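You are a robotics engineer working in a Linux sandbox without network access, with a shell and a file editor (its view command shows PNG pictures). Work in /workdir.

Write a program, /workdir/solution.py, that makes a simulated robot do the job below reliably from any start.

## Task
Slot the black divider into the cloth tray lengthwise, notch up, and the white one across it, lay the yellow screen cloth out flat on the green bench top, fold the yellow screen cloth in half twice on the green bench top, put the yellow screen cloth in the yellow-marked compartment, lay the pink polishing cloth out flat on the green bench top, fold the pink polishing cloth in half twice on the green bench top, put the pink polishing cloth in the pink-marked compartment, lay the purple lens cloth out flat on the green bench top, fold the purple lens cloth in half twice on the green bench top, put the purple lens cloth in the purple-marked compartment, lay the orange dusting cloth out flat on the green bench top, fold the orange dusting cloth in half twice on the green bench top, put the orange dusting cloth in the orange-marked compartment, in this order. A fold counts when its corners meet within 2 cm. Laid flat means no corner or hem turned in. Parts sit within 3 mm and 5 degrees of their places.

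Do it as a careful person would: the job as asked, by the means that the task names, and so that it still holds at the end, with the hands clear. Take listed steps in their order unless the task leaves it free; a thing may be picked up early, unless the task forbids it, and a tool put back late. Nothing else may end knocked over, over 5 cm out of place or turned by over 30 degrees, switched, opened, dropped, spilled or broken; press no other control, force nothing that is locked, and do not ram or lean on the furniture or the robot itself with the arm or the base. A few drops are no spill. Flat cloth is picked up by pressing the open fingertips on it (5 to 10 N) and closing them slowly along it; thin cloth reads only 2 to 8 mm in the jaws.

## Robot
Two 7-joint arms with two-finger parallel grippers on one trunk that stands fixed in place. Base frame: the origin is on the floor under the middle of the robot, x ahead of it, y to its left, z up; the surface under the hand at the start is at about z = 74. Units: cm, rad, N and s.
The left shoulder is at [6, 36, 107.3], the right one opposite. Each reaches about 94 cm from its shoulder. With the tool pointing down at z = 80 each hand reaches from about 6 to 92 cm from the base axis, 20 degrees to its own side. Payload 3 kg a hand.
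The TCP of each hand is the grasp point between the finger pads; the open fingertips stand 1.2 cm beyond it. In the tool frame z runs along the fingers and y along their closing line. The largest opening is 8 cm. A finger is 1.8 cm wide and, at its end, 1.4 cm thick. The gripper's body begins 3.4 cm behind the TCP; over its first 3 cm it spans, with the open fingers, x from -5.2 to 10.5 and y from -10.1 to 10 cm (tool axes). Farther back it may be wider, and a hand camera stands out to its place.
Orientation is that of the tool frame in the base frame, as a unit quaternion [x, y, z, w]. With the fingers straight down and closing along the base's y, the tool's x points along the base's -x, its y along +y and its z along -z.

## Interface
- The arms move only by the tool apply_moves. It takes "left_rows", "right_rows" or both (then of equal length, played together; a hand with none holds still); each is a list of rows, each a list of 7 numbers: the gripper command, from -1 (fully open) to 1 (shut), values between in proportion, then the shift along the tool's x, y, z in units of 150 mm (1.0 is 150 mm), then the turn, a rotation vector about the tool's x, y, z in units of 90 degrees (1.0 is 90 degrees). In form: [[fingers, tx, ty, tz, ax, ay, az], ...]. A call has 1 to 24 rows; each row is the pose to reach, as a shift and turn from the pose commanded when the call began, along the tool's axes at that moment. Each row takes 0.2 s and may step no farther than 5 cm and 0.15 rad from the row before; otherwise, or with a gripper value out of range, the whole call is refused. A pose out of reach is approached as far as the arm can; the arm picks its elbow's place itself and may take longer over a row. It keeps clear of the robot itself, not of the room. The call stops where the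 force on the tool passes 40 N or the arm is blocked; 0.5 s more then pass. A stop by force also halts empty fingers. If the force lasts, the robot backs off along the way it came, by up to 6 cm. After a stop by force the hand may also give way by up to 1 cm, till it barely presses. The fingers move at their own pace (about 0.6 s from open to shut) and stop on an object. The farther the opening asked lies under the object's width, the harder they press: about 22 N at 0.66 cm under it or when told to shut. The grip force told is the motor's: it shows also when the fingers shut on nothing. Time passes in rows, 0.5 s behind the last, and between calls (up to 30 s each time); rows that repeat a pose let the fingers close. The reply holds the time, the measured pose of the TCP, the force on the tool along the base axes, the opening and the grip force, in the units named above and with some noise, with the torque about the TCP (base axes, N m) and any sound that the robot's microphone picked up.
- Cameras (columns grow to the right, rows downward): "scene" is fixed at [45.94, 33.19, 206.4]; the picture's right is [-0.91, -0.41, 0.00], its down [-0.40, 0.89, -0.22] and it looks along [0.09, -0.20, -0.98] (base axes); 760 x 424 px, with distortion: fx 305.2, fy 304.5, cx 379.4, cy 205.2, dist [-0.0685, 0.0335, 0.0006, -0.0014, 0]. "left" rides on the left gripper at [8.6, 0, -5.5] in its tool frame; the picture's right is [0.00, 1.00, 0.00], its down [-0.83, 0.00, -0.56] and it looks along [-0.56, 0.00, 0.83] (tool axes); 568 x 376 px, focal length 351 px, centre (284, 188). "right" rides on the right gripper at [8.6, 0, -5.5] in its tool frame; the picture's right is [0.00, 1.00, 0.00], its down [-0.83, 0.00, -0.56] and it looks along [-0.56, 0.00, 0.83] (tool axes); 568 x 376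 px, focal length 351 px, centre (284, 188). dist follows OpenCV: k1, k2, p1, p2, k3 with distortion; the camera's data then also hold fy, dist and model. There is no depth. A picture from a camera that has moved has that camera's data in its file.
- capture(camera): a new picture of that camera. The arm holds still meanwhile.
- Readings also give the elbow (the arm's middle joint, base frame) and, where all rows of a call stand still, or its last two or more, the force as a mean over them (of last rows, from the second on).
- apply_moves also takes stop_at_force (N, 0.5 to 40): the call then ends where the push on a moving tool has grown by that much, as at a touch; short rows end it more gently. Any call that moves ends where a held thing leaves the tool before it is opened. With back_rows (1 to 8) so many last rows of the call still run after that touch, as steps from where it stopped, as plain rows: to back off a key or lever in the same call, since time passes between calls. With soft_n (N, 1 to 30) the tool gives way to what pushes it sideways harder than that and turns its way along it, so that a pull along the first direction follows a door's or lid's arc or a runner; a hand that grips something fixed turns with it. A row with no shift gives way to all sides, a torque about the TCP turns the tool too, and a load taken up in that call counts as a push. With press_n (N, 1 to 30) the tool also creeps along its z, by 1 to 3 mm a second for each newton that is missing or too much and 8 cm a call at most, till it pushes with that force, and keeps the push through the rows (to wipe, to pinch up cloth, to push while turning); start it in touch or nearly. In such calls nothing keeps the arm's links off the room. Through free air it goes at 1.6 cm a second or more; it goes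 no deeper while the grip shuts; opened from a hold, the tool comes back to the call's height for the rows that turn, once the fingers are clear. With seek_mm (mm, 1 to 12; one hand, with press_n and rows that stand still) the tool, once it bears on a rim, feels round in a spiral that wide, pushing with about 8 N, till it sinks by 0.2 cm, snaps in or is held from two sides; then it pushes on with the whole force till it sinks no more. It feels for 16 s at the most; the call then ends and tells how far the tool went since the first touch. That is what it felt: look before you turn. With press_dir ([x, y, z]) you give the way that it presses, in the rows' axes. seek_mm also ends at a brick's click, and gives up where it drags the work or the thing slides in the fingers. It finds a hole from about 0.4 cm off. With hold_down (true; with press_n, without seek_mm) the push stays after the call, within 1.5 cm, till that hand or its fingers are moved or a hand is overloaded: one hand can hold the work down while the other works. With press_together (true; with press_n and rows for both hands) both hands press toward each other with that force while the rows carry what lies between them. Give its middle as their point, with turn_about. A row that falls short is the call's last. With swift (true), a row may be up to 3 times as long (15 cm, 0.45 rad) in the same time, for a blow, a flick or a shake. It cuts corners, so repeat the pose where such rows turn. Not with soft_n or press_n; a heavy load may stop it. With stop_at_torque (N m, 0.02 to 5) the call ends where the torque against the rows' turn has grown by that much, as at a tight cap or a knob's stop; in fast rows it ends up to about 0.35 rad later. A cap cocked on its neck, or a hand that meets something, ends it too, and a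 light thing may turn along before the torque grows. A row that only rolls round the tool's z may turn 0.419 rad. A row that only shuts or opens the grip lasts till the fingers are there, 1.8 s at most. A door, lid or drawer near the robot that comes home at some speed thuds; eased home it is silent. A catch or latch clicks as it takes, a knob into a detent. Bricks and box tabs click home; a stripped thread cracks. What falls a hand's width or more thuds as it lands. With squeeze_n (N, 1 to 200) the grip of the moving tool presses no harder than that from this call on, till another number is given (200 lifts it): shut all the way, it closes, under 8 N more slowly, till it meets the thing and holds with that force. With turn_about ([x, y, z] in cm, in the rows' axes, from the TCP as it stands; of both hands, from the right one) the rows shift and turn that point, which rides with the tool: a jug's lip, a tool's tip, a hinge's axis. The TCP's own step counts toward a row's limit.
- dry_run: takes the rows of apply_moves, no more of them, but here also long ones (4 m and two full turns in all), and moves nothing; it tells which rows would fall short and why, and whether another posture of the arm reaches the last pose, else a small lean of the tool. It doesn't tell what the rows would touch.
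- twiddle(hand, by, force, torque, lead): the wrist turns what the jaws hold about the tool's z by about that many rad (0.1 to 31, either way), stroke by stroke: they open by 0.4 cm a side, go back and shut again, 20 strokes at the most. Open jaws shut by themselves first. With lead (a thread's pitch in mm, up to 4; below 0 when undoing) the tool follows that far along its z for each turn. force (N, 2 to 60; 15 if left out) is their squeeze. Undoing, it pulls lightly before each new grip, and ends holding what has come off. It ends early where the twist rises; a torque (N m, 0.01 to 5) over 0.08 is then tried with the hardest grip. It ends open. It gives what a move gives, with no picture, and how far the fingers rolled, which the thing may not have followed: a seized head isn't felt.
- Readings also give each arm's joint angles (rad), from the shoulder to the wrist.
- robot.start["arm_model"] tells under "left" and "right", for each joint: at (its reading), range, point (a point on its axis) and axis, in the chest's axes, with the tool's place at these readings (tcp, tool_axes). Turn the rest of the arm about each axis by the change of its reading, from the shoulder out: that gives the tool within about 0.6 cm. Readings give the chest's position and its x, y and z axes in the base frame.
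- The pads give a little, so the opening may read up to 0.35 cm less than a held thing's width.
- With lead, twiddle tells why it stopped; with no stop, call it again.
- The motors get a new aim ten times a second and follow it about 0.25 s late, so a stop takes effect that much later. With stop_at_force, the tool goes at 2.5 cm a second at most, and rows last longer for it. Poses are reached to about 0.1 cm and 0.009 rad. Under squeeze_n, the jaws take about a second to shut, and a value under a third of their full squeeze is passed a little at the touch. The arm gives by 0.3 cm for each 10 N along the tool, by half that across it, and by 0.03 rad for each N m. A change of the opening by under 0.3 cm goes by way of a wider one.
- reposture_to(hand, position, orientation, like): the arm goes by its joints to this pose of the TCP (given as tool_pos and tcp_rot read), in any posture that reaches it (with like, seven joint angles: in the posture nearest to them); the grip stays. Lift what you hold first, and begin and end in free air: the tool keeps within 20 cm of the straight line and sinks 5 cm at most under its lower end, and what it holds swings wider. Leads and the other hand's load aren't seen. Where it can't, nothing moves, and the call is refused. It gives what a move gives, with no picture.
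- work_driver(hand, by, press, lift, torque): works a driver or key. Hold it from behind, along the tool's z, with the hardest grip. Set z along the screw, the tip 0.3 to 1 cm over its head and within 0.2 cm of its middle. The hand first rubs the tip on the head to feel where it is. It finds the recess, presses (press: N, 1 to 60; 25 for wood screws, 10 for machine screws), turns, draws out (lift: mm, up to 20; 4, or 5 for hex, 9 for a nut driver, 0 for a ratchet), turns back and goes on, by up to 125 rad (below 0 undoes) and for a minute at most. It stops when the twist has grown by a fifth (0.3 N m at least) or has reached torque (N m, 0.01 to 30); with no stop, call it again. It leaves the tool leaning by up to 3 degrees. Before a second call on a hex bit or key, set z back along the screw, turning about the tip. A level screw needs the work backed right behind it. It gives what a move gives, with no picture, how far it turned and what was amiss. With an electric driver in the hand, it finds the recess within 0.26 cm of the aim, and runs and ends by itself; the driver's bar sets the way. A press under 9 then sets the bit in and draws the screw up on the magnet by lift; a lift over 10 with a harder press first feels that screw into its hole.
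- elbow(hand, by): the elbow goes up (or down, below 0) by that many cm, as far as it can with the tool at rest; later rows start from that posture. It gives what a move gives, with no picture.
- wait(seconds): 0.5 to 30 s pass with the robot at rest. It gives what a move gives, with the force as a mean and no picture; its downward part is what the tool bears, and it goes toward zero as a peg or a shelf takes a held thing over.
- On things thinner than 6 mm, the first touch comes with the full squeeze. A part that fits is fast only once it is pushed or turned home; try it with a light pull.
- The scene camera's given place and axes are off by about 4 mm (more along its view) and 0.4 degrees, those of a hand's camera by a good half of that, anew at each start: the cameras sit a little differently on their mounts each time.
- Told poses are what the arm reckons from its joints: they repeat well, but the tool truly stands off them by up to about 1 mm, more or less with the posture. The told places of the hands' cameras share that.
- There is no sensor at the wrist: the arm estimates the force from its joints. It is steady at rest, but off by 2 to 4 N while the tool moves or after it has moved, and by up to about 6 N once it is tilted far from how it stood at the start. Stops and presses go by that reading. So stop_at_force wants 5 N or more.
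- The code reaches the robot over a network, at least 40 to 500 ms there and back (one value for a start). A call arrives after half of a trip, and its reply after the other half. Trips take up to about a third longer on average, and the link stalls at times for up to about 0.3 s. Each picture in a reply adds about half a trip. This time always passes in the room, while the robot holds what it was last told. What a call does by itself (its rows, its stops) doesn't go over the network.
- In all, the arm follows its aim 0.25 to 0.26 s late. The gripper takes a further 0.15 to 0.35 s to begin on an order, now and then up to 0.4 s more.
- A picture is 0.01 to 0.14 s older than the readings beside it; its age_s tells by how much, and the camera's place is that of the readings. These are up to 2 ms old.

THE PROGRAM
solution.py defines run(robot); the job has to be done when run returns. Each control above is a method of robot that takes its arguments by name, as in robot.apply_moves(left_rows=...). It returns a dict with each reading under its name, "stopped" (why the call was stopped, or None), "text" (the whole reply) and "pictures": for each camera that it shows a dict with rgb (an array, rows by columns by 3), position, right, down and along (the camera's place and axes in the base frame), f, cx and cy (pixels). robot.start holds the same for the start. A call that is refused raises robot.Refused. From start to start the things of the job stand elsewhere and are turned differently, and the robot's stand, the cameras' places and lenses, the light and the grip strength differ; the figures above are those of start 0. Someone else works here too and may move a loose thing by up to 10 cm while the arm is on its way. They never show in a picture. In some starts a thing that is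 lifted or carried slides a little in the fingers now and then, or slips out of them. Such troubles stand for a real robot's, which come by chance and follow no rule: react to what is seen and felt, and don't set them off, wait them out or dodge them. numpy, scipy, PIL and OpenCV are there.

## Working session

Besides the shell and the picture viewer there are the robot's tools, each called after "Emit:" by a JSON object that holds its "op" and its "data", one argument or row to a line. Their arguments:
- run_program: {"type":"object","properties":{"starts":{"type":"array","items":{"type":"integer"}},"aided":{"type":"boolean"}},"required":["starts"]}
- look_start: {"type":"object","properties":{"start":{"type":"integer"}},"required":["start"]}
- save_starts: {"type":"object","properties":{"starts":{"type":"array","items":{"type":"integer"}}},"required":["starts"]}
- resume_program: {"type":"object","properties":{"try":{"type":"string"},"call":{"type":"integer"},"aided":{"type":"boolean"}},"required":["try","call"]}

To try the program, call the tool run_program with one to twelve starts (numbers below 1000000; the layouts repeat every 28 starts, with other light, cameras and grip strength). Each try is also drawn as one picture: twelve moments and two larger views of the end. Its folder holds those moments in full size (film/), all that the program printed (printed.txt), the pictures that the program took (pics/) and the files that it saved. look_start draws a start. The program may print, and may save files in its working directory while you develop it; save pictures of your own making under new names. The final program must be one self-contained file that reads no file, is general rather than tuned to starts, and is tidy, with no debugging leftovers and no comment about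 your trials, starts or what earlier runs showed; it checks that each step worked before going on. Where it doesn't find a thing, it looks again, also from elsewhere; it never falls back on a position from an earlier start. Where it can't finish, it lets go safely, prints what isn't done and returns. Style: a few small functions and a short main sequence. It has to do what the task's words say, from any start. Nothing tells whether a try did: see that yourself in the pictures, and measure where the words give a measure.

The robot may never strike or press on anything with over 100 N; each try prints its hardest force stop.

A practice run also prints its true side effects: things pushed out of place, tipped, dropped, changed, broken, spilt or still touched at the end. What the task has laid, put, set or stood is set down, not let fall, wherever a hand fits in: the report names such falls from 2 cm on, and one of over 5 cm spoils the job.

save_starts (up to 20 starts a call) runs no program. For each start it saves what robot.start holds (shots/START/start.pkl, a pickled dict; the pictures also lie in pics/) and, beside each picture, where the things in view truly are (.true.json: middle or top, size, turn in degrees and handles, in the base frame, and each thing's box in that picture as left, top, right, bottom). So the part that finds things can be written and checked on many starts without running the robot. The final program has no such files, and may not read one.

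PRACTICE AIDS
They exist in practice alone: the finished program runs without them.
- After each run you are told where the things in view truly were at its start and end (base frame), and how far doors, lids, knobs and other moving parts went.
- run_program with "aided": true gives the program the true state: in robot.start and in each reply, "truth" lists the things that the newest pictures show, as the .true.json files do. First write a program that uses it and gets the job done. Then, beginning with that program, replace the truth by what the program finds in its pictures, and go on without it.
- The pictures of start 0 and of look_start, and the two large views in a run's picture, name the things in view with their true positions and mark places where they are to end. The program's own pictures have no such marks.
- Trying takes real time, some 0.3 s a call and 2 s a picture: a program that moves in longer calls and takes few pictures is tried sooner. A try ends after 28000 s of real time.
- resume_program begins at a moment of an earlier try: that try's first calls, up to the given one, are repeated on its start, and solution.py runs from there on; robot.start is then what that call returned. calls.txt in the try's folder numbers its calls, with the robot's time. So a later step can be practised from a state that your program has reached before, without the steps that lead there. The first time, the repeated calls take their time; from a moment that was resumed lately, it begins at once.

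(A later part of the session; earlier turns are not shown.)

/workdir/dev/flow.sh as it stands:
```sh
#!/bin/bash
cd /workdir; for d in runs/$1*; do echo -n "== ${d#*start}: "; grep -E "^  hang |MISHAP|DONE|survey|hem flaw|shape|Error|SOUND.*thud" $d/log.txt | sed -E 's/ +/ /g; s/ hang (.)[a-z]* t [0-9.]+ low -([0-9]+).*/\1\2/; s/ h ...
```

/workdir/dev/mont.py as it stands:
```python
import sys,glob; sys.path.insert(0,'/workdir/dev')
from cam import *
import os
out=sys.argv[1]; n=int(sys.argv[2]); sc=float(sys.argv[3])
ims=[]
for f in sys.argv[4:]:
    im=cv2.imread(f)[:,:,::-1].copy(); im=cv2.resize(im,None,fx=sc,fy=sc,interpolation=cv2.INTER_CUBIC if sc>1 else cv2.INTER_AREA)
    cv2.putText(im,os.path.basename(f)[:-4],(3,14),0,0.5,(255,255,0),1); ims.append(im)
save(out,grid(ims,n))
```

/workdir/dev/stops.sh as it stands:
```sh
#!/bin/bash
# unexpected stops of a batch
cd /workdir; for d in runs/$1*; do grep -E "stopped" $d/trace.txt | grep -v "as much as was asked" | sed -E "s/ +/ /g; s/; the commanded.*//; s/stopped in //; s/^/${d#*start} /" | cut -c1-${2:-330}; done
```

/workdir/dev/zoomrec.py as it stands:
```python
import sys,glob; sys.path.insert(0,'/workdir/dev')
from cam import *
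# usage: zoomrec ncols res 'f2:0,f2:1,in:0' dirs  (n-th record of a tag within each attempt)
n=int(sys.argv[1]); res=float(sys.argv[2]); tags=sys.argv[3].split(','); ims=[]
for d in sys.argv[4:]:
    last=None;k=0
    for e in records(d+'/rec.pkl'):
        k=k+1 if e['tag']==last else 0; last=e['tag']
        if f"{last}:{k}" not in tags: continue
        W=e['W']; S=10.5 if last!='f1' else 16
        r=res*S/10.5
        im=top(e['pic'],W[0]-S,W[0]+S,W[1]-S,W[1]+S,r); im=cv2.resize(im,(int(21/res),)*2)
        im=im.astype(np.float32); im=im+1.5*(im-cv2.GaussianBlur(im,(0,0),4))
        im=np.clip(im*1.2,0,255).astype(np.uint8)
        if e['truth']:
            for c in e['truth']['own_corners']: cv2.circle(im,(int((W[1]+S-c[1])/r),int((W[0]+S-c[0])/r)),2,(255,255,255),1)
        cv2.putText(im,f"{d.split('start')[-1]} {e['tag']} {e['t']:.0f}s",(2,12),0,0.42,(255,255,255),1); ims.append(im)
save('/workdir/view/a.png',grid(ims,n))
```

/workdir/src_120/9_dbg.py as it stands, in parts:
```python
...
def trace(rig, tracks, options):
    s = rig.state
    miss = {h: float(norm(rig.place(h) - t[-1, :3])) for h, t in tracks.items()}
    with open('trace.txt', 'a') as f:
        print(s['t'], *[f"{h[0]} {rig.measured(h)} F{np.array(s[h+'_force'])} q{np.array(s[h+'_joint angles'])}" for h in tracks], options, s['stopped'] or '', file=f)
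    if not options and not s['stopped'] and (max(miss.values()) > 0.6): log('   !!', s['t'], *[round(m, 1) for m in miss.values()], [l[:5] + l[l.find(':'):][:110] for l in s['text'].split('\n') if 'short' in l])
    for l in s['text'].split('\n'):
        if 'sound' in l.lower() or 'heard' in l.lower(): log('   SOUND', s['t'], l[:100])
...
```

```bash
cd /workdir; bash dev/flow.sh 121 | cut -c1-420; for s in 168 169 170 171 173 174 175 177 179; do echo "== $s"; grep -E "rel (strip|land|wiped|folded|pushed|let go|stowed)|end moved|overhang|    up |tip at" runs/121_start$s/log.txt | tail -11 | sed -E 's/ +/ /g; s/rel //; s/, /,/g' | tr '\n' ';'; echo; done; python3 dev/zoomrec.py 8 0.1 f1:0,f2:0,f2:1,in:0 runs/121_start1{68,69,70,73,75,77,79,71,74}
```

```text
== 168: h17.2 l30  lay@130 a301 d34.2 h20.7 l25 r27 l29  lay@261 a268 d30.1 h3.5  lay@311 a534 d32.9 h3.4  lay@357 a607 d35.2  lay@397 a615 d35.4 b0.48r0.42  f1@441 a312 d25.4 b0.26r0.30  f2@494 a158 d1.9  f2@510 a160 d1.7 b0.41r0.34  f2@516 a160 d1.7  in@561 a155 d1.8 b0.70r0.56 DONE yellow 561.8 
== 169: h16.5 l26 r30  lay@205 a259 d34.4 h5.7  lay@253 a606 d35.2  lay@298 a624 d35.8 b0.45r0.42  f1@363 a306 d24.6 b0.30r0.29  f2@447 a166 d2.6  f2@467 a165 d2. b1.44r1.21  f2@475 a165 d2.  in@529 a173 d2.7 b1.44r1.28 DONE yellow 529.7 
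== 170: h17.3 l27 r31  lay@176 a167 d34.2 h19.4 l29  lay@248 a313 d25.8 h8.3  lay@292 a469 d33.1 h0.8  lay@343 a614 d35.6  lay@386 a620 d35.6 b0.30r0.30  f1@452 a319 d25.3 b0.38r0.31  f2@508 a161 d2.3  f2@529 a161 d2.3 b1.08r0.71  f2@537 a161 d2.3  in@588 a195 d3. b1.91r1.36 MISHAP 588.7  the cloth does not lie folded in its compartment 
== 171: h17.6 l30  lay@148 a266 d32.2 h8.6  lay@196 a377 d32.3 h6.8  lay@227 a367 d31.9 h7.0  lay@267 a460 d28.5 h4.0  lay@307 a573 d34.5  lay@349 a596 d35.1 b0.57r0.55  f1@398 a313 d25. b0.61r0.53  f2@456 a166 d2.4  f2@477 a159 d2. b0.73r0.65  f2@485 a159 d2. MISHAP 503.3  a corner of the cloth was left behind 
== 172: h16.7 l28 r31  lay@165 a394 d34.8 h5.8  lay@199 a373 d34.8 h20.5 l24 r21 l26 r29  lay@368 a342 d32. h25.2 l18 r31  lay@466 a324 d32.2 h5.0  lay@496 a305 d31.3 h4.0  outline = survey(rig, site, colour, site.work)  File "solution.py", line 1407, in survey 
== 173: h16.3 l30  lay@152 a292 d33.4 h9.3  lay@204 a566 d35.6  lay@245 a599 d36. b1.18r0.99 h1.1  lay@283 a615 d35.6  lay@324 a619 d35.5 b0.26r0.21  f1@372 a312 d24.7 b0.74r0.56  f2@431 a159 d1.9  f2@452 a152 d4.4 b1.10r0.69  f2@459 a152 d4.4  in@512 a178 d4.5 b1.80r1.43 MISHAP 512.0  the cloth does not lie folded in its compartment 
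== 174: h16.5 l27 r31  lay@171 a328 d34.9 h4.0  lay@213 a589 d35.3  lay@256 a603 d35.6 b0.62r0.48  f1@302 a314 d26.4 b1.26r1.03  f2@367 a177 d4.7  f2@389 a178 d4.7 b1.46r1.46  f2@396 a179 d4.7 MISHAP 412.2  a corner of the cloth was left behind 
== 175: h17.4 l13 l14 r29  lay@210 a309 d26.1 h3.5  lay@251 a611 d35.4  lay@290 a618 d35.8 b0.20r0.23  f1@333 a309 d25.5 b0.30r0.31  f2@407 a158 d2.2  f2@431 a160 d2.3 b1.15r0.86  f2@441 a160 d2.3  in@493 a189 d3.2 b1.62r1.26 MISHAP 493.6  the cloth does not lie folded in its compartment 
== 176: h16.0 l24 r29  lay@184 a295 d33. h5.3  lay@225 a592 d35.3  lay@265 a612 d35.9 b1.30r0.93 h14.1 l16 r30  lay@375 a312 d33.8 h4.6  lay@418 a611 d35.8  lay@459 a624 d36. b1.05r0.76 h0.7  lay@501 a620 d35.8  return survey(rig, site, colour, site.work)  File "solution.py", line 1407, in survey 
== 177: h17.0 l27 r30  lay@192 a282 d34.9 h5.1  lay@253 a612 d35.4  lay@300 a621 d35.7 b0.38r0.24  f1@350 a310 d24.9 b0.61r0.54  f2@417 a161 d1.9  f2@443 a154 d3.4 b0.67r0.47  f2@451 a154 d3.4  in@505 a172 d4.6 b0.89r0.63 DONE yellow 505.4 
== 178: MISHAP 42.4 () the black divider was not found MISHAP 56.9 () the black divider was not found 
== 179: h16.9 l26 r30  lay@172 a315 d33.8 h11.0 l18 r31  lay@266 a346 d35. h2.1  lay@306 a617 d35.9  lay@345 a619 d35.9 b0.36r0.29  f1@390 a299 d25.8 b1.09r0.93  f2@440 a156 d2.6  f2@459 a160 d1.9 b0.86r0.69  f2@465 a161 d1.9  in@512 a158 d3.2 b0.74r0.53 DONE yellow 512.7 
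== 168
 tip at [20.58 8.7 ]; strip [[-0.6,0.0,0.1],[-0.1,-0.1,0.4],[-24.5,-0.4,0.3],[-25.5,-0.2,-0.3]] 25.4; end moved [1.2,-0.4]; land [[3.6,0.5,2.1],[3.5,0.0,2.8],[2.0,-0.5,0.3],[0.9,-0.3,0.2]] 3.7; wiped [[2.0,-0.5,0.8],[0.2,-0.2,0.2],[1.9,-0.4,0.3],[0.9,-0.3,0.0]] 1.9; folded [[1.4,-0.4,0.7],[0.2,-0.2,0.2],[1.9,-0.4,0.3],[0.9,-0.3,0.0]] 1.7; pushed [[0.8,-0.9,0.7],[0.2,0.2,0.2],[1.1,-1.3,0.3],[0.5,-0.5,0.0]] 1.7; overhang 2.97; up 0.43 [[0.5,-0.6,-1.6],[-0.5,0.1,-1.6],[1.1,-0.0,-0.7],[0.6,0.1,-0.3]]; let go [[7.8,0.9,2.4],[8.6,-0.4,0.6],[7.9,0.8,0.6],[7.7,0.1,0.5]] 2.4; stowed [[8.1,1.0,1.5],[8.6,-0.4,0.6],[7.9,0.8,0.6],[7.7,0.1,0.5]] 1.8;
== 169
 wiped [[-1.2,1.0,0.1],[-1.2,1.1,0.5],[23.0,1.3,0.4],[23.1,1.0,-0.4]] 24.3; strip [[-0.2,-0.1,0.1],[-0.3,-0.2,0.5],[-24.5,-0.4,0.4],[-24.6,-0.1,-0.4]] 24.3; end moved [0.3,-0.2]; land [[2.7,-0.4,1.9],[2.6,-0.6,2.4],[-0.3,-0.1,0.1],[0.1,-0.0,-0.5]] 3.9; wiped [[1.9,-1.4,0.6],[-0.0,-1.1,0.1],[-0.1,-0.1,-0.4],[0.1,-0.1,-0.6]] 2.6; folded [[0.9,-1.2,0.9],[-0.0,-1.1,0.1],[-0.1,-0.1,-0.4],[0.1,-0.1,-0.6]] 2.0; pushed [[1.0,-1.2,0.9],[0.5,-0.4,0.1],[1.2,0.3,-0.4],[1.4,0.1,-0.6]] 2.0; overhang 3.33; up 0.47 [[1.4,-0.1,-1.4],[0.5,0.0,-1.5],[-0.4,0.1,-0.2],[-0.2,0.1,0.3]]; let go [[7.5,1.5,1.7],[7.9,0.4,0.7],[6.6,-0.7,0.6],[6.2,-0.6,0.5]] 2.7; stowed [[7.6,1.6,1.3],[7.9,0.4,0.7],[6.6,-0.7,0.6],[6.2,-0.6,0.5]] 2.7;
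== 170
 tip at [20.41 8.21]; strip [[-0.4,0.1,0.1],[-0.1,-0.0,0.3],[-25.0,-0.4,0.5],[-25.4,0.3,-0.3]] 25.3; end moved [0.9,-0.0]; land [[3.0,1.0,2.1],[3.0,0.5,2.3],[0.8,0.1,0.5],[0.3,0.6,-0.1]] 3.6; wiped [[-0.9,0.0,-1.1],[-0.6,-0.2,-2.0],[0.9,-0.0,-0.2],[0.4,0.7,-0.6]] 2.3; folded [[-0.9,0.3,-1.8],[-0.5,0.2,-2.7],[0.4,0.2,-0.6],[0.5,0.7,-0.7]] 2.3; pushed [[0.1,0.7,-1.8],[0.3,0.3,-2.7],[0.9,-0.4,-0.6],[1.3,-0.2,-0.7]] 2.3; overhang 3.46; up 0.53 [[-0.8,0.2,1.3],[0.2,0.2,2.4],[0.3,0.1,-0.1],[0.4,0.1,0.5]]; let go [[7.2,-0.6,0.5],[4.5,0.2,0.5],[6.9,0.3,1.2],[6.5,0.2,1.0]] 2.8; stowed [[7.4,-0.6,0.5],[4.5,0.2,0.5],[7.0,0.3,0.9],[6.5,0.2,0.8]] 3.0;
== 171
 tip at [20.65 8.44]; strip [[0.0,0.1,0.2],[-0.4,0.0,0.3],[-24.8,0.5,1.0],[-24.9,0.7,-0.2]] 25.0; end moved [0.3,0.0]; land [[2.6,0.7,1.9],[2.5,0.2,2.2],[-0.8,2.2,0.6],[-0.2,0.6,-0.2]] 4.2; wiped [[0.6,-0.5,0.6],[-1.1,0.1,1.1],[-1.0,1.2,0.1],[-0.2,0.6,-0.5]] 2.4; folded [[-1.8,0.5,-1.5],[-1.3,0.2,-1.6],[-0.9,1.1,-1.2],[0.1,0.7,-1.0]] 2.0; pushed [[0.5,0.0,-1.5],[0.6,-0.6,-1.6],[1.6,-0.2,-1.2],[2.0,-1.2,-1.0]] 2.0; overhang 5.11;
== 173
 tip at [21.37 8.35]; strip [[-0.4,-0.1,0.1],[-0.3,0.2,0.2],[-24.7,-0.4,0.2],[-25.0,-0.0,-0.6]] 24.7; end moved [1.1,0.0]; land [[3.4,0.5,1.8],[3.3,0.4,2.6],[1.0,0.3,0.7],[0.6,0.3,0.1]] 3.7; wiped [[2.0,-0.1,1.0],[0.2,0.2,0.5],[0.9,0.2,0.4],[0.6,0.3,0.1]] 1.9; folded [[-1.7,1.5,-3.0],[0.2,0.2,0.0],[1.0,0.1,0.2],[0.7,0.2,0.0]] 4.4; pushed [[-0.0,2.4,-3.0],[0.0,0.1,0.0],[0.4,-0.6,0.2],[0.3,-0.3,0.0]] 4.4; overhang 2.37; up 0.34 [[-4.5,2.0,0.0],[-0.9,-0.0,-0.5],[0.3,0.1,0.2],[0.6,0.0,0.7]]; let go [[6.9,-4.0,0.5],[6.2,-0.6,1.4],[5.9,-0.0,1.2],[5.7,-0.2,0.9]] 4.1; stowed [[6.7,-4.4,1.4],[6.3,-0.6,1.0],[5.9,0.0,0.9],[5.8,-0.2,0.7]] 4.5;
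== 174
 tip at [20.64 7.55]; strip [[0.2,0.9,0.1],[-1.7,-0.3,0.3],[-26.3,0.2,0.3],[-25.2,-0.4,0.1]] 26.4; end moved [2.1,-0.2]; land [[4.3,1.6,0.9],[4.3,0.3,2.4],[2.1,-0.3,0.5],[3.2,-1.0,0.1]] 3.0; wiped [[-0.4,1.2,0.4],[-0.1,1.7,-2.0],[2.1,-0.4,0.3],[3.2,-1.0,0.1]] 4.7; folded [[-0.4,1.2,0.5],[-0.1,1.7,-1.9],[2.1,-0.4,0.3],[3.2,-1.0,0.1]] 4.7; pushed [[0.6,1.4,0.5],[1.2,1.5,-1.9],[1.1,-1.6,0.3],[1.4,-2.7,0.1]] 4.7; overhang 3.08;
== 175
 wiped [[-0.9,1.1,0.1],[-1.5,0.7,0.6],[23.2,1.3,0.1],[23.6,0.9,0.0]] 25.1; strip [[-0.6,-0.2,0.1],[-0.0,0.2,0.6],[-24.7,-0.4,0.1],[-25.1,-0.0,0.0]] 25.1; end moved [0.4,-0.0]; land [[2.7,0.5,1.6],[2.6,0.1,1.9],[0.1,0.1,-0.3],[0.2,0.3,-0.7]] 3.5; wiped [[-0.8,0.9,-1.3],[-0.7,0.5,-2.8],[0.4,0.1,-1.0],[0.4,0.4,-1.1]] 2.1; folded [[-0.7,-0.5,-1.0],[-0.8,0.5,-3.0],[0.4,0.2,-1.0],[0.4,0.4,-1.1]] 2.3; pushed [[0.1,0.7,-1.0],[0.9,1.4,-3.0],[1.3,0.3,-1.0],[1.5,0.4,-1.1]] 2.3; overhang 3.89; up 0.46 [[-0.6,0.1,0.9],[-1.4,0.1,2.3],[0.4,0.1,1.0],[-0.4,0.1,1.4]]; let go [[8.1,-1.0,2.1],[7.5,-1.8,0.5],[6.7,-0.5,0.5],[6.2,-0.7,0.8]] 2.3; stowed [[9.7,-1.4,0.8],[8.0,-1.5,0.5],[6.7,-0.6,0.5],[6.5,-0.9,0.5]] 3.2;
== 177
 tip at [20.71 8.54]; strip [[0.1,0.1,0.1],[-0.2,0.2,0.5],[-24.8,-0.2,0.6],[-24.7,-0.3,-0.1]] 24.9; end moved [0.5,-0.2]; land [[2.8,-0.1,1.8],[2.7,0.2,2.1],[0.4,0.3,1.2],[0.4,-0.1,-0.3]] 3.3; wiped [[0.8,-0.3,0.3],[-0.6,0.8,-0.4],[0.2,-0.1,0.2],[0.5,-0.2,-0.3]] 1.9; folded [[-1.1,0.3,-0.8],[-1.7,1.9,-2.0],[0.2,-0.1,-0.2],[0.5,-0.2,-0.4]] 3.4; pushed [[0.4,-0.0,-0.8],[1.1,1.5,-2.0],[1.0,-1.2,-0.2],[1.1,-1.5,-0.4]] 3.4; overhang 4.22; up 0.47 [[-0.0,0.2,-0.6],[0.1,0.2,2.3],[1.9,0.3,-0.9],[1.7,0.3,-0.6]]; let go [[8.8,0.1,1.4],[4.9,0.1,0.5],[7.4,1.6,0.8],[7.3,1.5,0.7]] 4.0; stowed [[9.5,0.3,0.5],[4.9,0.1,0.5],[7.6,1.6,0.6],[7.3,1.5,0.5]] 4.6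;
== 179
 tip at [20.86 7.74]; strip [[0.4,0.3,0.1],[-0.1,-0.1,0.8],[-25.3,-0.3,0.1],[-24.4,0.3,-0.9]] 25.8; end moved [0.4,-0.0]; land [[2.6,0.0,1.9],[2.6,-0.1,1.8],[-0.1,0.2,0.7],[0.8,0.6,-0.9]] 3.4; wiped [[1.8,-1.1,0.4],[-0.6,-0.1,-0.2],[-0.1,0.0,-0.1],[0.8,0.5,-1.0]] 2.6; folded [[0.4,-0.5,0.6],[-0.5,0.0,-0.1],[0.0,0.1,-0.1],[0.8,0.5,-1.0]] 1.9; pushed [[0.7,-0.6,0.6],[0.5,0.3,-0.1],[0.8,-0.0,-0.1],[1.7,-0.3,-1.0]] 1.9; overhang 3.41; up 0.42 [[0.4,-0.1,-1.5],[-0.5,0.0,-1.4],[-0.1,0.1,-0.7],[0.1,0.2,1.8]]; let go [[7.5,1.1,2.7],[7.9,-0.1,1.9],[7.3,-0.3,1.6],[5.2,-0.1,0.5]] 3.4; stowed [[7.9,1.1,1.6],[8.1,-0.1,1.3],[7.4,-0.3,1.1],[5.2,-0.1,0.5]] 3.2;
```

View /workdir/view/a.png

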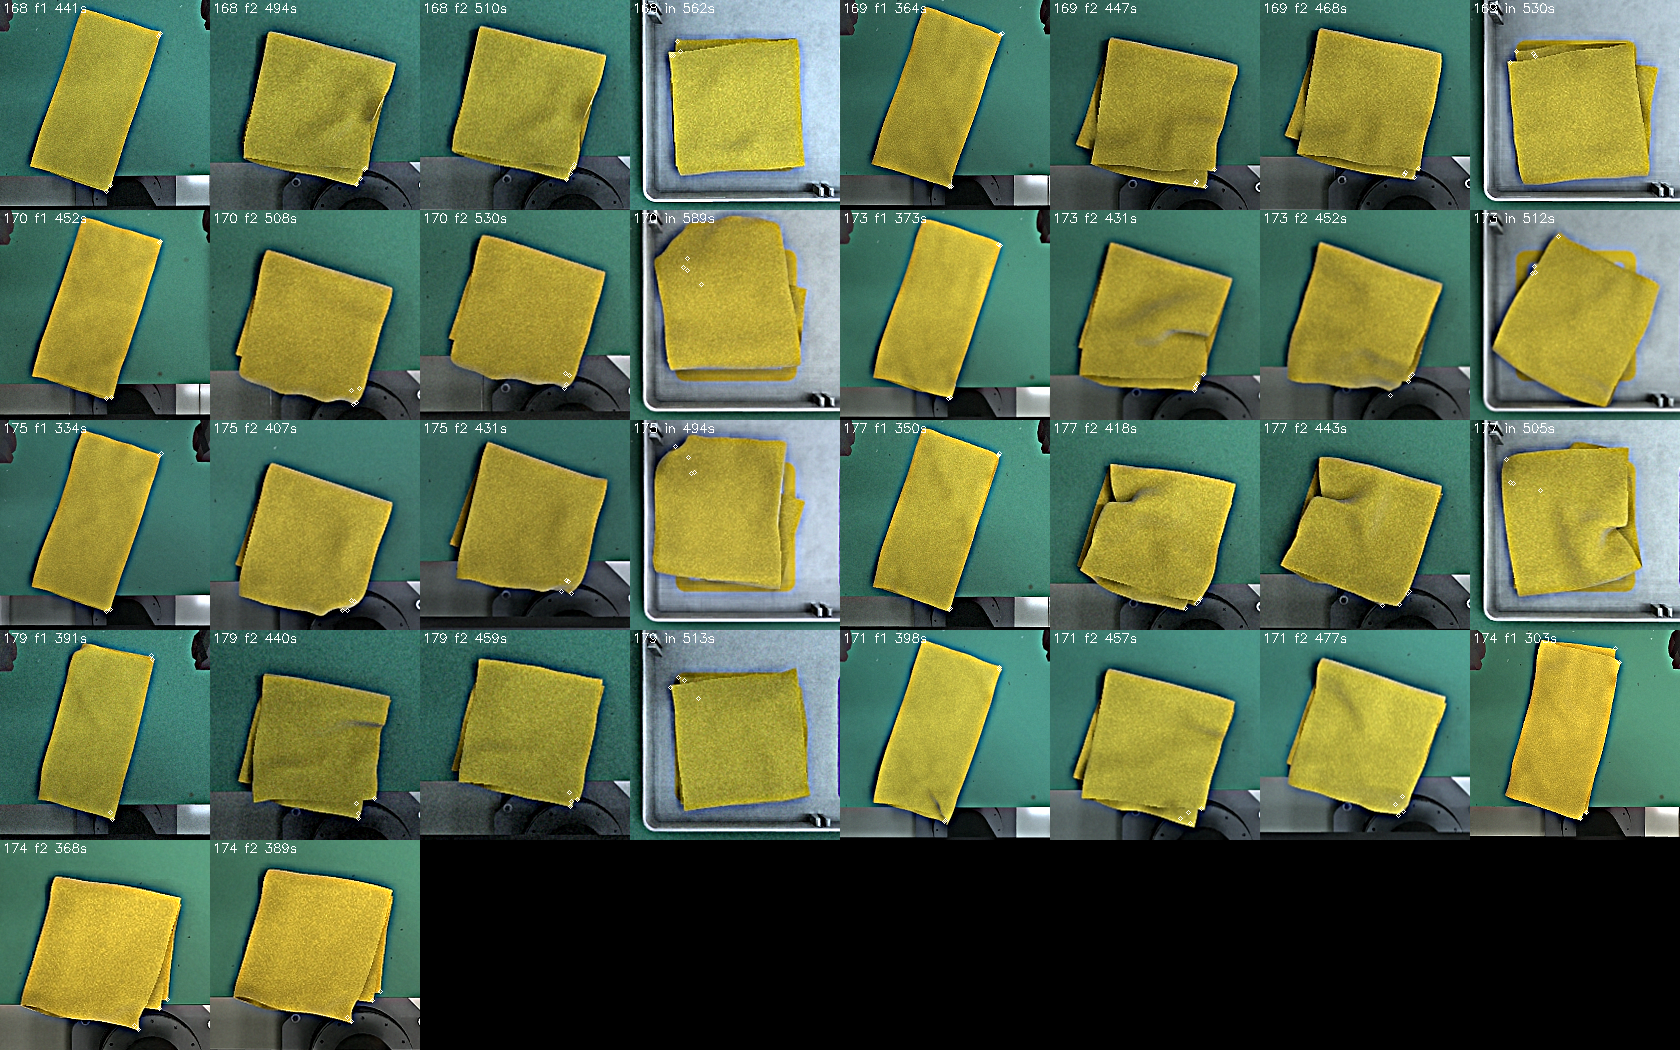

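```bash
cd /workdir && F=""; for s in 168 169 170 173 175 177 179; do d=runs/121_start$s; F="$F $(ls $d/x_*rtop.png) $(ls $d/x_*raim.png) $(ls $d/x_*rland.png) $(ls $d/x_*lland.png) $(ls $d/x_*ropen.png | tail -1) $(ls $d/x_*rwiped.png | tail -1)"; echo $s $(grep "rel opened" $d/log.txt | tail -1) $(grep " touch" $d/log.txt); done; python3 dev/mont.py view/a.png 6 0.9 $F; bash dev/stops.sh 121 | cut -c1-230; for s in 169 175; do grep -E -m3 "rel strip|rel missed|beyond" runs/121_start$s/log.txt; done
```

```text
168 rel opened [[2.3, -0.4, 1.5], [0.6, 0.1, 2.3], [1.9, -0.4, 0.3], [0.9, -0.3, 0.0]] 2.4 touch 1.44
169 rel opened [[2.5, -1.4, 0.9], [0.4, -0.9, 2.2], [-0.2, -0.1, 0.1], [0.1, -0.2, -0.3]] 3.1 touch 0.96
170 rel opened [[3.9, 0.4, 2.3], [3.1, -0.0, 2.3], [0.8, -0.1, 0.4], [0.3, 0.7, -0.1]] 4.3 touch 0.58
173 rel opened [[2.0, 0.0, 1.1], [0.2, 0.2, 0.5], [0.9, 0.2, 0.4], [0.6, 0.3, 0.1]] 2.0 touch 1.18
175 rel opened [[3.5, 0.4, 2.5], [-0.2, -0.0, 3.1], [0.0, 0.1, 0.1], [0.0, 0.3, 0.0]] 4.3 touch 0.71
177 rel opened [[1.4, -0.2, 1.7], [-0.1, 0.7, 2.3], [0.2, -0.1, 0.8], [0.5, -0.2, -0.2]] 2.7 touch 0.44
179 rel opened [[2.2, -0.1, 0.7], [-0.2, 0.4, 2.1], [-0.1, 0.0, 0.2], [0.8, 0.5, -0.9]] 3.2 touch 0.59
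168 321.4 l [ 56.86 14.32 75.67 -106.85 -0.19 6.28 1.7 ] F[-0.8 -0.2 0.6] q[ 0.43 0.58 -0.02 2.24 -0.01 0.21 -1.44] r [50.03 -7.6 76.26 72.75 -0.72 -7.16 1.65] F[-0.5 0.1 0.1] q[ 0.67 0.53 -0.1 2.31 -0.24 0.24 -0.45] {} row 12 (le
169 324.8 l [ 45.72 12.25 75.38 -87.89 3. 0.03 3.99] F[ 0.6 -0.9 1.6] q[ 0.54 0.46 0.02 2.48 0.21 0.17 -1.18] {} row 3 (left hand): the force on the tool passed its limit at 40 N (the readings are from after the stop)
170 398.7 l [ 46.54 17.36 75.4 -91.45 2.84 -0.21 2.48] F[ 1.3 -0.1 0.7] q[ 0.09 0.46 0.25 2.52 -0.36 0.17 -0.93] r [46.29 0.69 75.53 88.71 2.92 -0.13 2.48] F[ 0.1 -0.7 0.5] q[ 0.61 0.58 0.11 2.22 -0.07 0.31 -0.78] {} row 7 (left h
170 416.2 l [ 46.6 17.36 75.39 -90.81 2.51 -0.23 3.38] F[ 0.5 -1.5 2.3] q[ 0.06 0.47 0.27 2.51 -0.43 0.18 -0.86] {} row 5 (left hand): the force on the tool passed its limit at 40 N (the readings are from after the stop)
171 90.3 l [37.2 20.51 75.77 0.11 0.11 -0.34 0.4 ] F[ 0.2 -0.7 0.1] q[ 0.3 0.32 0.04 2.8 -0.48 0.02 0.82] {} row 15 (left hand): the held thing left the tool
171 362.2 l [ 46.76 12.47 75.34 -93.81 3. -0.14 2.58] F[-1.6 0.5 3. ] q[ 0.53 0.47 0.01 2.45 0.22 0.2 -1.31] r [45.7 -3.76 75.45 86.19 2.84 0.01 2.55] F[ 0.3 2.6 -3.1] q[ 0.55 0.53 0.11 2.33 -0.08 0.25 -0.79] {} row 7 (left hand):
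171 410.2 r [41.97 2.19 75.7 71.27 0.15 -5.89 1.6 ] F[ 1.9 0.5 -1.3] q[ 0.78 0.54 0.02 2.28 -0.36 0.29 -0.11] {} row 18 (right hand): the held thing left the tool
172 52.2 l [58.94 16.54 75.22 -0.11 -0. 0. 3.21] F[0.5 0.3 0.2] q[ 0.2 0.63 0.13 2.12 -0.2 0.41 0.49] {} row 7 (left hand): the force on the tool passed its limit at 40 N (the readings are from after the stop)
172 54.0 l [59.03 16.59 75.22 0. -0. 0. 1.73] F[-1.3 1. 0.8] q[ 0.2 0.63 0.13 2.11 -0.2 0.41 0.49] {} row 5 (left hand): the force on the tool passed its limit at 40 N (the readings are from after the stop)
173 92.9 l [37.48 20.32 75.85 0.23 -0.11 0. 0.38] F[ 0.7 -0.2 0.4] q[ 0.27 0.32 0.07 2.79 -0.53 0.04 0.86] {} row 15 (left hand): the held thing left the tool
173 336.9 l [ 47.14 12.79 75.42 -90.4 2.92 -0.15 3.26] F[-1.2 -1.5 1.2] q[ 0.4 0.47 0.09 2.45 0.01 0.19 -1.1 ] r [47.05 -3.89 75.42 89.51 3.24 0.01 3.26] F[-0.9 0. 1.4] q[ 0.54 0.55 0.11 2.3 -0.04 0.27 -0.9 ] {} row 5 (left hand):
173 469.2 r [ 24.43 10.81 75.65 126.3 0.31 -20.5 6.05] F[-0.4 -0.1 0.1] q[ 1.35 0.56 -0.27 2.28 -1.52 0.03 0.46] {} row 18 (right hand): the held thing left the tool
174 267.0 l [ 45.64 11.24 75.39 -97.05 2.68 -0.08 3.27] F[-0.9 1.4 3.6] q[ 0.58 0.47 -0. 2.46 0.23 0.2 -1.33] r [43.64 -5.22 75.46 83.18 2.83 0.25 3.29] F[-0.2 0.1 0.4] q[ 0.54 0.5 0.12 2.41 -0.07 0.21 -0.74] {} row 5 (left hand):
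177 317.1 l [ 45.78 13.19 75.41 -86.36 2.85 0.31 0.2 ] F[-1.1 1.6 3.8] q[ 0.69 0.46 -0.1 2.48 0.47 0.18 -1.37] r [46.88 -3.55 75.48 93.32 2.76 0.08 0.23] F[-0.8 -0.1 0.2] q[ 0.55 0.55 0.1 2.29 -0.04 0.28 -0.96] {} row 18 (left han
179 358.9 l [ 46.63 12.79 75.37 -90.33 2.84 0.09 0.23] F[-1.4 1.8 7.1] q[ 0.7 0.48 -0.11 2.45 0.46 0.21 -1.43] r [46.56 -3.74 75.46 89.84 3.08 -0.16 0.42] F[ 0.6 -1.6 2. ] q[ 0.55 0.54 0.1 2.31 -0.05 0.26 -0.89] {} row 14 (left ha
   rel strip [[0.1, -0.1, 0.2], [-0.2, 0.1, 0.4], [-24.5, -0.4, 0.4], [-24.6, -0.1, -0.4]] 24.6
   beyond -3.77
   rel missed [[-0.6, -0.0, 0.2], [-4.2, -0.3, 2.6], [-24.5, -0.4, 0.4], [-24.6, -0.1, -0.4]] 24.0
   rel strip [[-0.1, 0.0, 0.1], [0.4, -0.1, 0.2], [-24.7, -0.4, 0.1], [-25.1, -0.0, -0.1]] 25.5
   beyond -3.83
   rel missed [[-0.8, -0.1, 0.1], [-4.4, 0.2, 2.3], [-24.7, -0.4, 0.2], [-25.1, -0.0, 0.0]] 24.3
```

View /workdir/view/a.png

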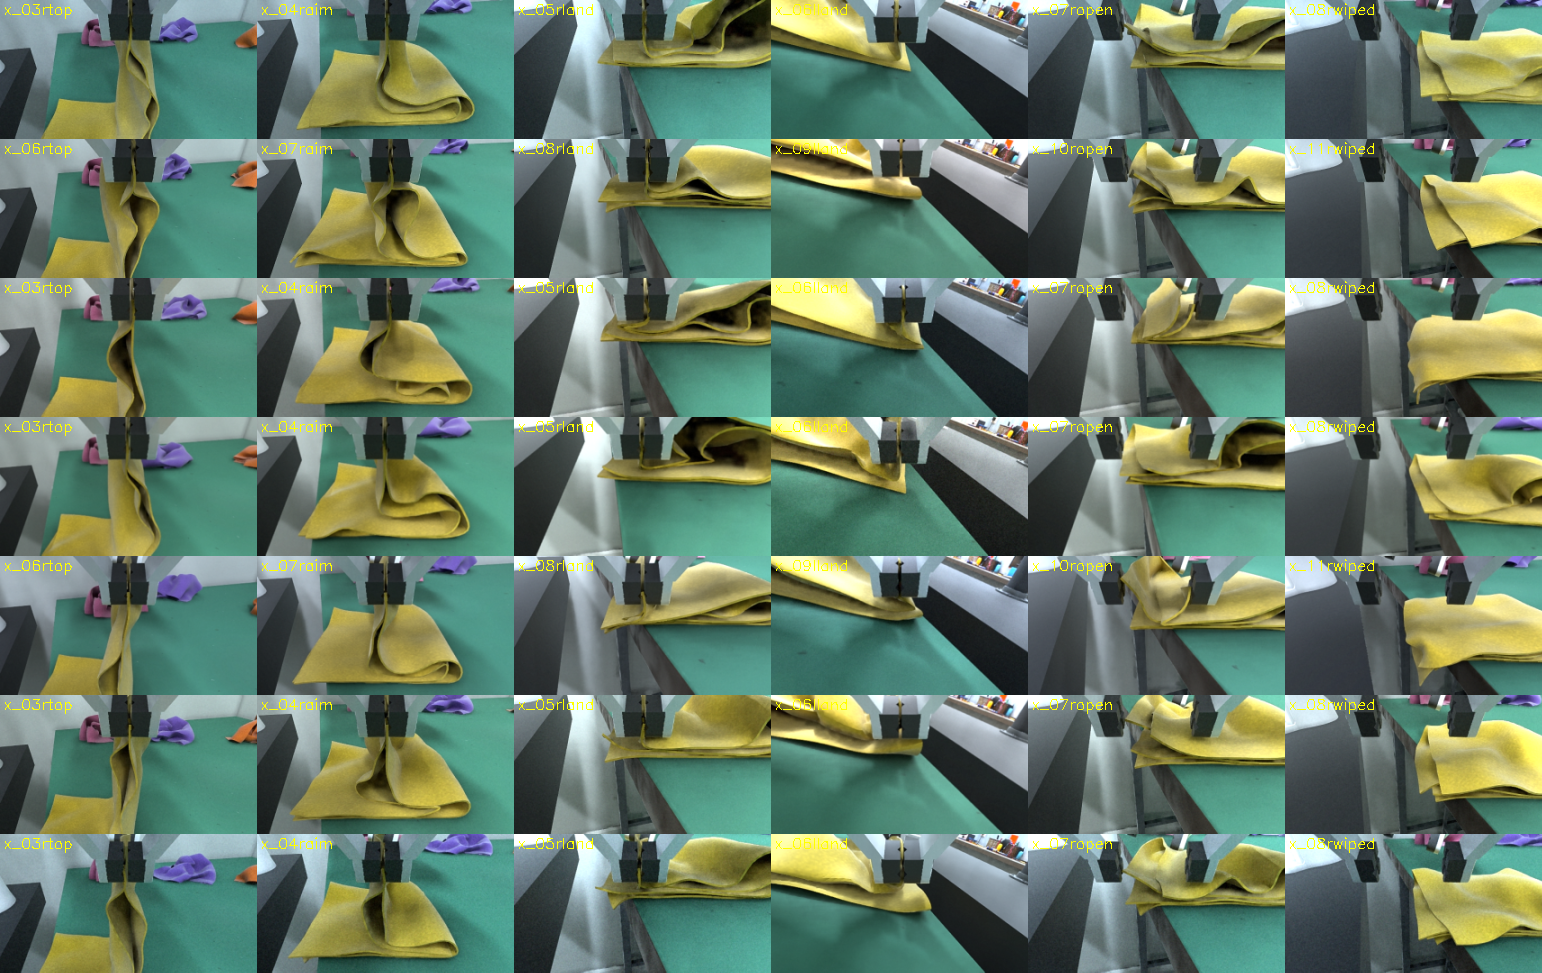

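```bash
cd /workdir && cat > dev/touch.py <<'EOF'
import glob,re,numpy as np,sys
out=[]
for d in sorted(glob.glob('runs/12[0-9]_*')):
    L=open(d+'/trace.txt').read().split('\n')
    for i,l in enumerate(L):
        if 'stop_at_force' in l and len(re.findall(r' [lr] \[',l))==1:
            h=l.split()[1]
            def get(l):
                m=re.search(' '+h+r' \[(.*?)\] F\[(.*?)\]',l); return m and [np.array(x.split(),float) for x in m.groups()]
            a,b=get(L[i-1]),get(l)
            if a and a[0][2]<77.2 and abs(a[0][0]-b[0][0])<.3: out.append((round(b[1][2]-a[1][2],1),round(a[0][2]-b[0][2],2),b[0][2],a[1][2],b[1][2],h,int(b[0][0]),int(b[0][1]),int(b[0][3]),d[-3:],l.split()[0]))
print(len(out)); print(np.percentile([o[0] for o in out],[1,5,10,25,50,75,95]))
for o in sorted(out)[:26]: print(*o)
EOF
python3 dev/touch.py; grep -n -B2 -A1 "stop_at_force" runs/121_start168/trace.txt | tail -4 | cut -c1-330; ls runs/121_start178/pics | head -40 | tr '\n' ' '; cat src/3_tray.py
```

```text
232
[-3.021 -0.9   -0.5    0.1    0.8    1.6    2.945]
-8.2 0.27 76.01 8.2 0.0 l 53 20 -81 171 272.9
-5.0 -0.09 76.31 8.7 3.7 l 47 11 -87 171 215.6
-3.3 1.0 75.78 4.7 1.4 r 30 7 -15 170 521.3
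-2.4 0.62 75.33 3.9 1.5 l 49 25 -72 179 272.2
-1.8 0.51 75.45 0.0 -1.8 r 44 1 71 170 458.9
-1.7 0.35 76.38 1.6 -0.1 l 33 17 0 175 80.6
-1.6 0.0 76.26 6.6 5.0 l 47 11 -87 171 201.9
-1.6 0.63 75.32 2.0 0.4 l 45 27 -63 155 464.3
-1.5 0.29 75.43 0.8 -0.7 l 45 13 -91 157 362.5
-1.0 -0.01 76.68 2.6 1.6 r 34 14 -14 168 498.7
-1.0 0.41 75.41 1.2 0.2 l 46 5 -90 175 295.5
-0.9 0.5 75.46 -0.6 -1.5 r 44 1 70 169 371.6
-0.9 0.62 75.35 1.3 0.4 l 58 23 -88 173 252.1
-0.9 0.85 75.75 2.6 1.7 l 63 29 0 155 50.6
-0.8 0.67 75.37 0.4 -0.4 r 54 7 104 170 314.6
-0.8 0.87 75.8 3.2 2.4 r 31 8 -16 157 477.8
-0.7 0.2 76.38 1.6 0.9 r 32 7 -15 173 443.9
-0.7 0.61 75.44 1.0 0.3 l 46 11 -98 175 377.8
-0.7 0.76 75.42 0.9 0.2 l 36 15 -131 177 261.1
-0.7 0.89 75.34 -0.5 -1.2 l 56 8 -46 156 446.5
-0.6 0.61 75.44 -0.7 -1.3 r 44 1 71 169 395.7
-0.6 0.62 75.44 1.0 0.4 l 36 25 -131 163 306.1
-0.6 0.69 75.3 2.6 2.0 l 51 25 -81 159 342.4
-0.5 0.02 76.65 1.6 1.1 r 31 8 -18 160 670.6
-0.5 0.28 75.4 -0.2 -0.7 l 45 12 -87 169 322.3
-0.5 0.38 75.44 2.4 1.9 l 46 13 -91 168 401.6
151-499.7 r [ 34.15  14.38  80.08 -14.14   0.11   0.01   0.16] F[-0.4 -0.1 -0.5] q[ 1.    0.53  0.06  2.11 -0.07  0.51  1.35] {} 
152-501.4 r [ 32.36   7.81  76.7  -14.14   0.11   0.01   0.16] F[-1.  -0.2  2.8] q[ 0.97  0.5   0.04  2.32 -0.07  0.32  1.33] {} 
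153:502.9 r [ 32.38   7.81  76.64 -14.14   0.1    0.13   0.16] F[0.  0.4 2.7] q[ 0.97  0.5   0.04  2.32 -0.07  0.32  1.33] {'stop_at_force': 5} stopped in row 5 (right hand): the force on the tool changed by as much as was asked; the commanded pose now lies on the row's line, as far along as the tool got
154-503.9 r [ 32.35   7.72  80.1  -14.14   0.11   0.01   0.16] F[-1.2 -0.1 -0.4] q[ 0.96  0.4   0.06  2.35 -0.06  0.39  1.32] {} 
000_left.json 000_left.png 000_right.json 000_right.png 000_scene.json 000_scene.png 002_right.json 002_right.png 004_right.json 004_right.png 007_right.json 007_right.png 009_right.json 009_right.png 015_left.json 015_left.png 017_left.json 017_left.png 019_left.json 019_left.png 025_right.json 025_right.png 029_right.json 029_right.png 032_right.json 032_right.png 034_right.json 034_right.png 040_right.json 040_right.png 042_right.json 042_right.png 044_right.json 044_right.png 047_right.json 047_right.png # ------------------------------------------------------- tray and dividers

# Length, direction in the tray and height of the notch's middle over the lower edge.
DIVIDERS = {"black": (34.2, 0, 2.7), "white": (32.2, 90, 0.7)}
DIVIDER_HEIGHT = 3.4
STAND_Z = BENCH_Z + 0.8
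GRIP_HEIGHT = 2.2
GRIP_OFFSET = 2.2


def look_at(rig, hand, xy, turn=0, distance=50):
    """Picture of a place on the bench, from as nearly above as the arm reaches."""
    xy = np.array(xy, float)
    pitch = np.interp(reach(hand, xy), [45, 85], [-25, 8])
    view = view_pose(np.append(xy, BENCH_Z), distance, bearing(hand, xy) + turn, pitch)
    rig.move({hand: [view], OTHER[hand]: [rig.rest[OTHER[hand]]]})
    rig.raise_elbows()
    return rig.look(hand)


def tray_pose(marks):
    """Middle of the tray and the direction of its long side."""
    corners = np.array(list(marks.values()))
    spokes = sorted(corners - corners.mean(axis=0), key=heading)
    sides = spokes[0] + spokes[1], spokes[1] + spokes[2]
    long_side, short_side = sorted(sides, key=norm, reverse=True)
    angle = heading(long_side)
    return corners.mean(axis=0), angle + wrap(heading(short_side) - angle, 90) / 2


class Site:
    """Where things on the bench were last seen."""

    def __init__(self, marks):
        self.marks = marks
        self.stands = {}
        self.cloths = {}
        self.edge = None
        self.right_edge = self.tray[1] - 24

    @property
    def tray(self):
        return tray_pose(self.marks)[0]

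    @property
    def stand(self):
        return np.mean([middle for middle, _ in self.stands.values()] or [self.tray + [24, 25]], axis=0)

    @property
    def work(self):
        """Middle of the free patch of bench beside the tray."""
        return np.array([48, max(self.tray[1] + 38, 0)])

    def note_cloths(self, picture):
        """Keep and return the outlines of the cloths that a picture shows on the bench."""
        seen = {colour: see_cloth(picture, colour) for colour in COLOURS}
        self.cloths = {colour: outline for colour, outline in seen.items()
                       if outline is not None and middle_of(outline)[1] > self.right_edge}
        return self.cloths

    def room_at(self, xy):
        """How far a place is from the walls and bars that a finger must not come down on."""
        run = np.linspace(-17, 17, 35)[:, None]
        tray, angle = tray_pose(self.marks)
        walls = [(tray + offset * towards(side + 90), side) for side in (angle, angle + 90) for offset in (-17, 0, 17)]
        return min(norm(middle + run * towards(side) - xy).min() for middle, side in walls + list(self.stands.values()))


def find_marks(rig, hand, known=None):
    """All four marks of the tray. Once their pattern is known, seeing some of them is enough."""
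    guess = tray_pose(known)[0] if known else (45, -30)
    places = [guess, (45, -42), (45, -18), (58, -30)]
    for attempt in range(8):
        seen = see_marks(look_at(rig, hand, places.pop(0), (0, 20, -20)[attempt % 3] - 20 * (hand == "left")))
        log("   marks", seen)  #dbg
        if len(seen) == len(COLOURS):
            return seen
        if known and seen:
            before, now = (np.array([marks[colour] for colour in seen]) for marks in (known, seen))
            angle = heading(now[-1] - now[0]) - heading(before[-1] - before[0])
            return {colour: now.mean(axis=0) + turned(xy - before.mean(axis=0), angle) for colour, xy in known.items()}
        places.insert(0 if seen else len(places), np.mean(list(seen.values()), axis=0) if seen else guess)
    raise Mishap("the tray was not found")


def calibrate(rig, hand, tray):
    """Find how the hand's camera really sits, from the tray's marks seen from several sides."""
    pictures = [look_at(rig, hand, tray, turn, distance) for turn, distance in ((50, 52), (0, 42), (-50, 52))]
    sights = [(picture, COLOURS.index(colour), project(picture, np.array([[*xy, TRAY_FLOOR_Z]])))
              for picture in pictures for colour, xy in see_marks(picture).items()]

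    def misfit(unknown):
        marks = np.column_stack([tray + unknown[6:].reshape(4, 2), [TRAY_FLOOR_Z] * 4])
        misses = [project(remounted(picture, unknown[:6]), marks[[mark]]) - pixel for picture, mark, pixel in sights]
        return np.append(misses, 1.5 * unknown[:6])

    rig.mount[hand] = rig.mount[hand] + least_squares(misfit, np.zeros(14)).x[:6]
    fit = least_squares(misfit, np.zeros(14)); log("calib", hand, len(sights), fit.x[:6], "rms", fit.fun[:-6].std().round(2), "tray", tray + fit.x[6:].reshape(4, 2).mean(0))  #dbg


def find_divider(rig, hand, shade, guess):
    """Middle and direction of a divider in its stand, with its notch the right way up."""
    length, _, notch_height = DIVIDERS[shade]
    for place in (guess, (68, -20), (68, 5), (55, -5)):
        picture = look_at(rig, hand, place, -bearing(hand, np.array(place)) / 2)
        for closer in range(4):
            bars = [bar for bar in see_bars(picture, shade, STAND_Z + DIVIDER_HEIGHT) if bar[2] < length + 2]
            log("   bars", shade, bars)  #dbg
            if not bars:
                break
            middle, angle, seen = max(bars, key=lambda bar: bar[2])
            if closer and seen > length / 2 and norm(middle - place) < 3:
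                notch = see_notch(picture, middle, angle, STAND_Z + notch_height)
                if notch is not None:
                    return notch, angle
            place = middle
            rig.move({hand: [view_pose(np.append(place, STAND_Z + 3), 33 + closer, wrap(angle + 90, 180), 2 * closer)]})
            picture = rig.look(hand)
    raise Mishap(f"the {shade} divider was not found")


def divider_grip(hand, middle, angle):
    """Where and at what yaw a hand holds a divider, clear of the notch."""
    facing = bearing(hand, middle) - 20 * SIDE[hand]
    yaw = facing + wrap(angle - facing, 180)
    return middle - GRIP_OFFSET * towards(yaw), yaw


def take_divider(rig, hand, middle, angle, floor_z):
    xy, yaw = divider_grip(hand, middle, angle)
    rig.move({hand: [pose(xy - 3 * unit(xy - SHOULDER[hand]), BENCH_Z + 14, yaw, 0, 0, 3), pose(xy, floor_z + 5.5)]})
    if not rig.move({hand: [pose(z=floor_z + GRIP_HEIGHT)]}, stop_at_force=8):
        rig.move({hand: [pose(gap=1), pose(gap=0)]}, hold=1)
    rig.move({hand: [pose(z=floor_z + GRIP_HEIGHT + 2), pose(z=TRAY_RIM_Z + 6)]}, pace=2)
    log("  took", rig.width(hand))  #dbg


def lower_divider(rig, hand, middle, angle, floor_z):
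    """Lower a divider to a floor, jiggling and feeling it into the slots that it meets; tells whether it got there."""
    xy, yaw = divider_grip(hand, middle, angle)
    home = floor_z + GRIP_HEIGHT
    rig.move({hand: [pose(xy, home + 7.5, yaw, 0, 0), pose(z=home + 5)]}, pace=3.5)
    if not rig.holds(hand):
        raise Mishap("the divider is not in the fingers")
    jiggle = [pose(xy + turned([0.3, 0.12] * towards(45 * step), yaw), home + 3.9 - 0.04 * step) for step in range(36)]
    if rig.move({hand: [pose(z=home + 4)] + jiggle + [pose(xy), pose(z=home - 0.1)]}, pace=0.3, stop_at_force=8):
        rig.move({hand: [pose(xy + (rig.place(hand)[:2] - xy) @ towards(yaw) * towards(yaw))]})
    thing(rig, hand, "down")  #dbg
    height = np.inf
    while home + 0.5 < rig.place(hand)[2] < height - 0.3:
        height = rig.place(hand)[2]
        rig.feel_in(hand)
        thing(rig, hand, "sought")  #dbg
    if rig.place(hand)[2] < home + 0.5:
        return True
    rig.move({hand: [pose(z=home + 9)]}, pace=1)
    return False


def press_home(rig, hand):
    """Let go of a divider, press on its top edge and check its height."""
    top = TRAY_FLOOR_Z + DIVIDER_HEIGHT + TOUCH_Z - BENCH_Z
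    rig.move({hand: [pose(gap=2), pose(), pose(z=top + 1.2), pose(), pose(gap=0)]}, pace=2)
    touched = rig.move({hand: [pose(z=top - 0.6)]}, pace=0.2, stop_at_force=7)
    height = rig.place(hand)[2] - top
    thing(rig, hand, f"pressed {touched} {height:.2f}")  #dbg
    rig.move({hand: [pose(z=top + 8), pose(gap=8)]})
    if not touched or abs(height) > 0.2:
        raise Mishap("a divider does not stand on the tray's floor")


def slot_in(rig, site, hand, shade):
    """Set the divider that a hand holds into the tray; if it will not go in, put it back in its stand."""
    for _ in range(4):
        tray, angle = tray_pose(site.marks)
        log("  tray", tray, angle)  #dbg
        if lower_divider(rig, hand, tray, angle + DIVIDERS[shade][1], TRAY_FLOOR_Z):
            return press_home(rig, hand)
        site.marks = find_marks(rig, hand, site.marks)
    if lower_divider(rig, hand, *site.stands[shade], STAND_Z):
        rig.move({hand: [pose(gap=3), pose(), pose(), pose(z=BENCH_Z + 14)]})
    raise Mishap(f"the {shade} divider would not go in")


def beside_slots(rig, site):
    """Middle and direction of the black divider if an end of it has missed its slot, else None."""
    site.marks = find_marks(rig, "right", site.marks)
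    picture, (tray, angle) = rig.look("right"), tray_pose(site.marks)
    slots = [tray + run * towards(angle) for run in (-15, 15)]
    ends = [see_dark_line(picture, slot, angle + 90, TRAY_FLOOR_Z + DIVIDER_HEIGHT / 2) for slot in slots]
    if any(end is None for end in ends):
        raise Mishap("the black divider does not show in the tray")
    log("  seat", turned(np.subtract(ends, slots), -angle)[:, 1])  #dbg
    return (np.mean(ends, axis=0), heading(ends[1] - ends[0])) if norm(np.subtract(ends, slots)).max() > 0.4 else None


def fit_divider(rig, site, shade):
    """Take a divider from its stand to its slots. The white one only goes down if both are in place."""
    hand = min(SIDE, key=lambda hand: max(reach(hand, site.stands[shade][0]), reach(hand, site.tray)))
    site.marks = find_marks(rig, hand, site.marks)
    site.stands[shade] = find_divider(rig, hand, shade, site.stands[shade][0])
    divider_error(rig, hand, shade, *site.stands[shade])  #dbg
    take_divider(rig, hand, *site.stands[shade], STAND_Z)
    for _ in range(5):
        slot_in(rig, site, hand, shade)
        hand, astray = "right", shade == "black" and beside_slots(rig, site)
        if not astray:
            return
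        take_divider(rig, hand, *astray, TRAY_FLOOR_Z)
    slot_in(rig, site, hand, shade)
```

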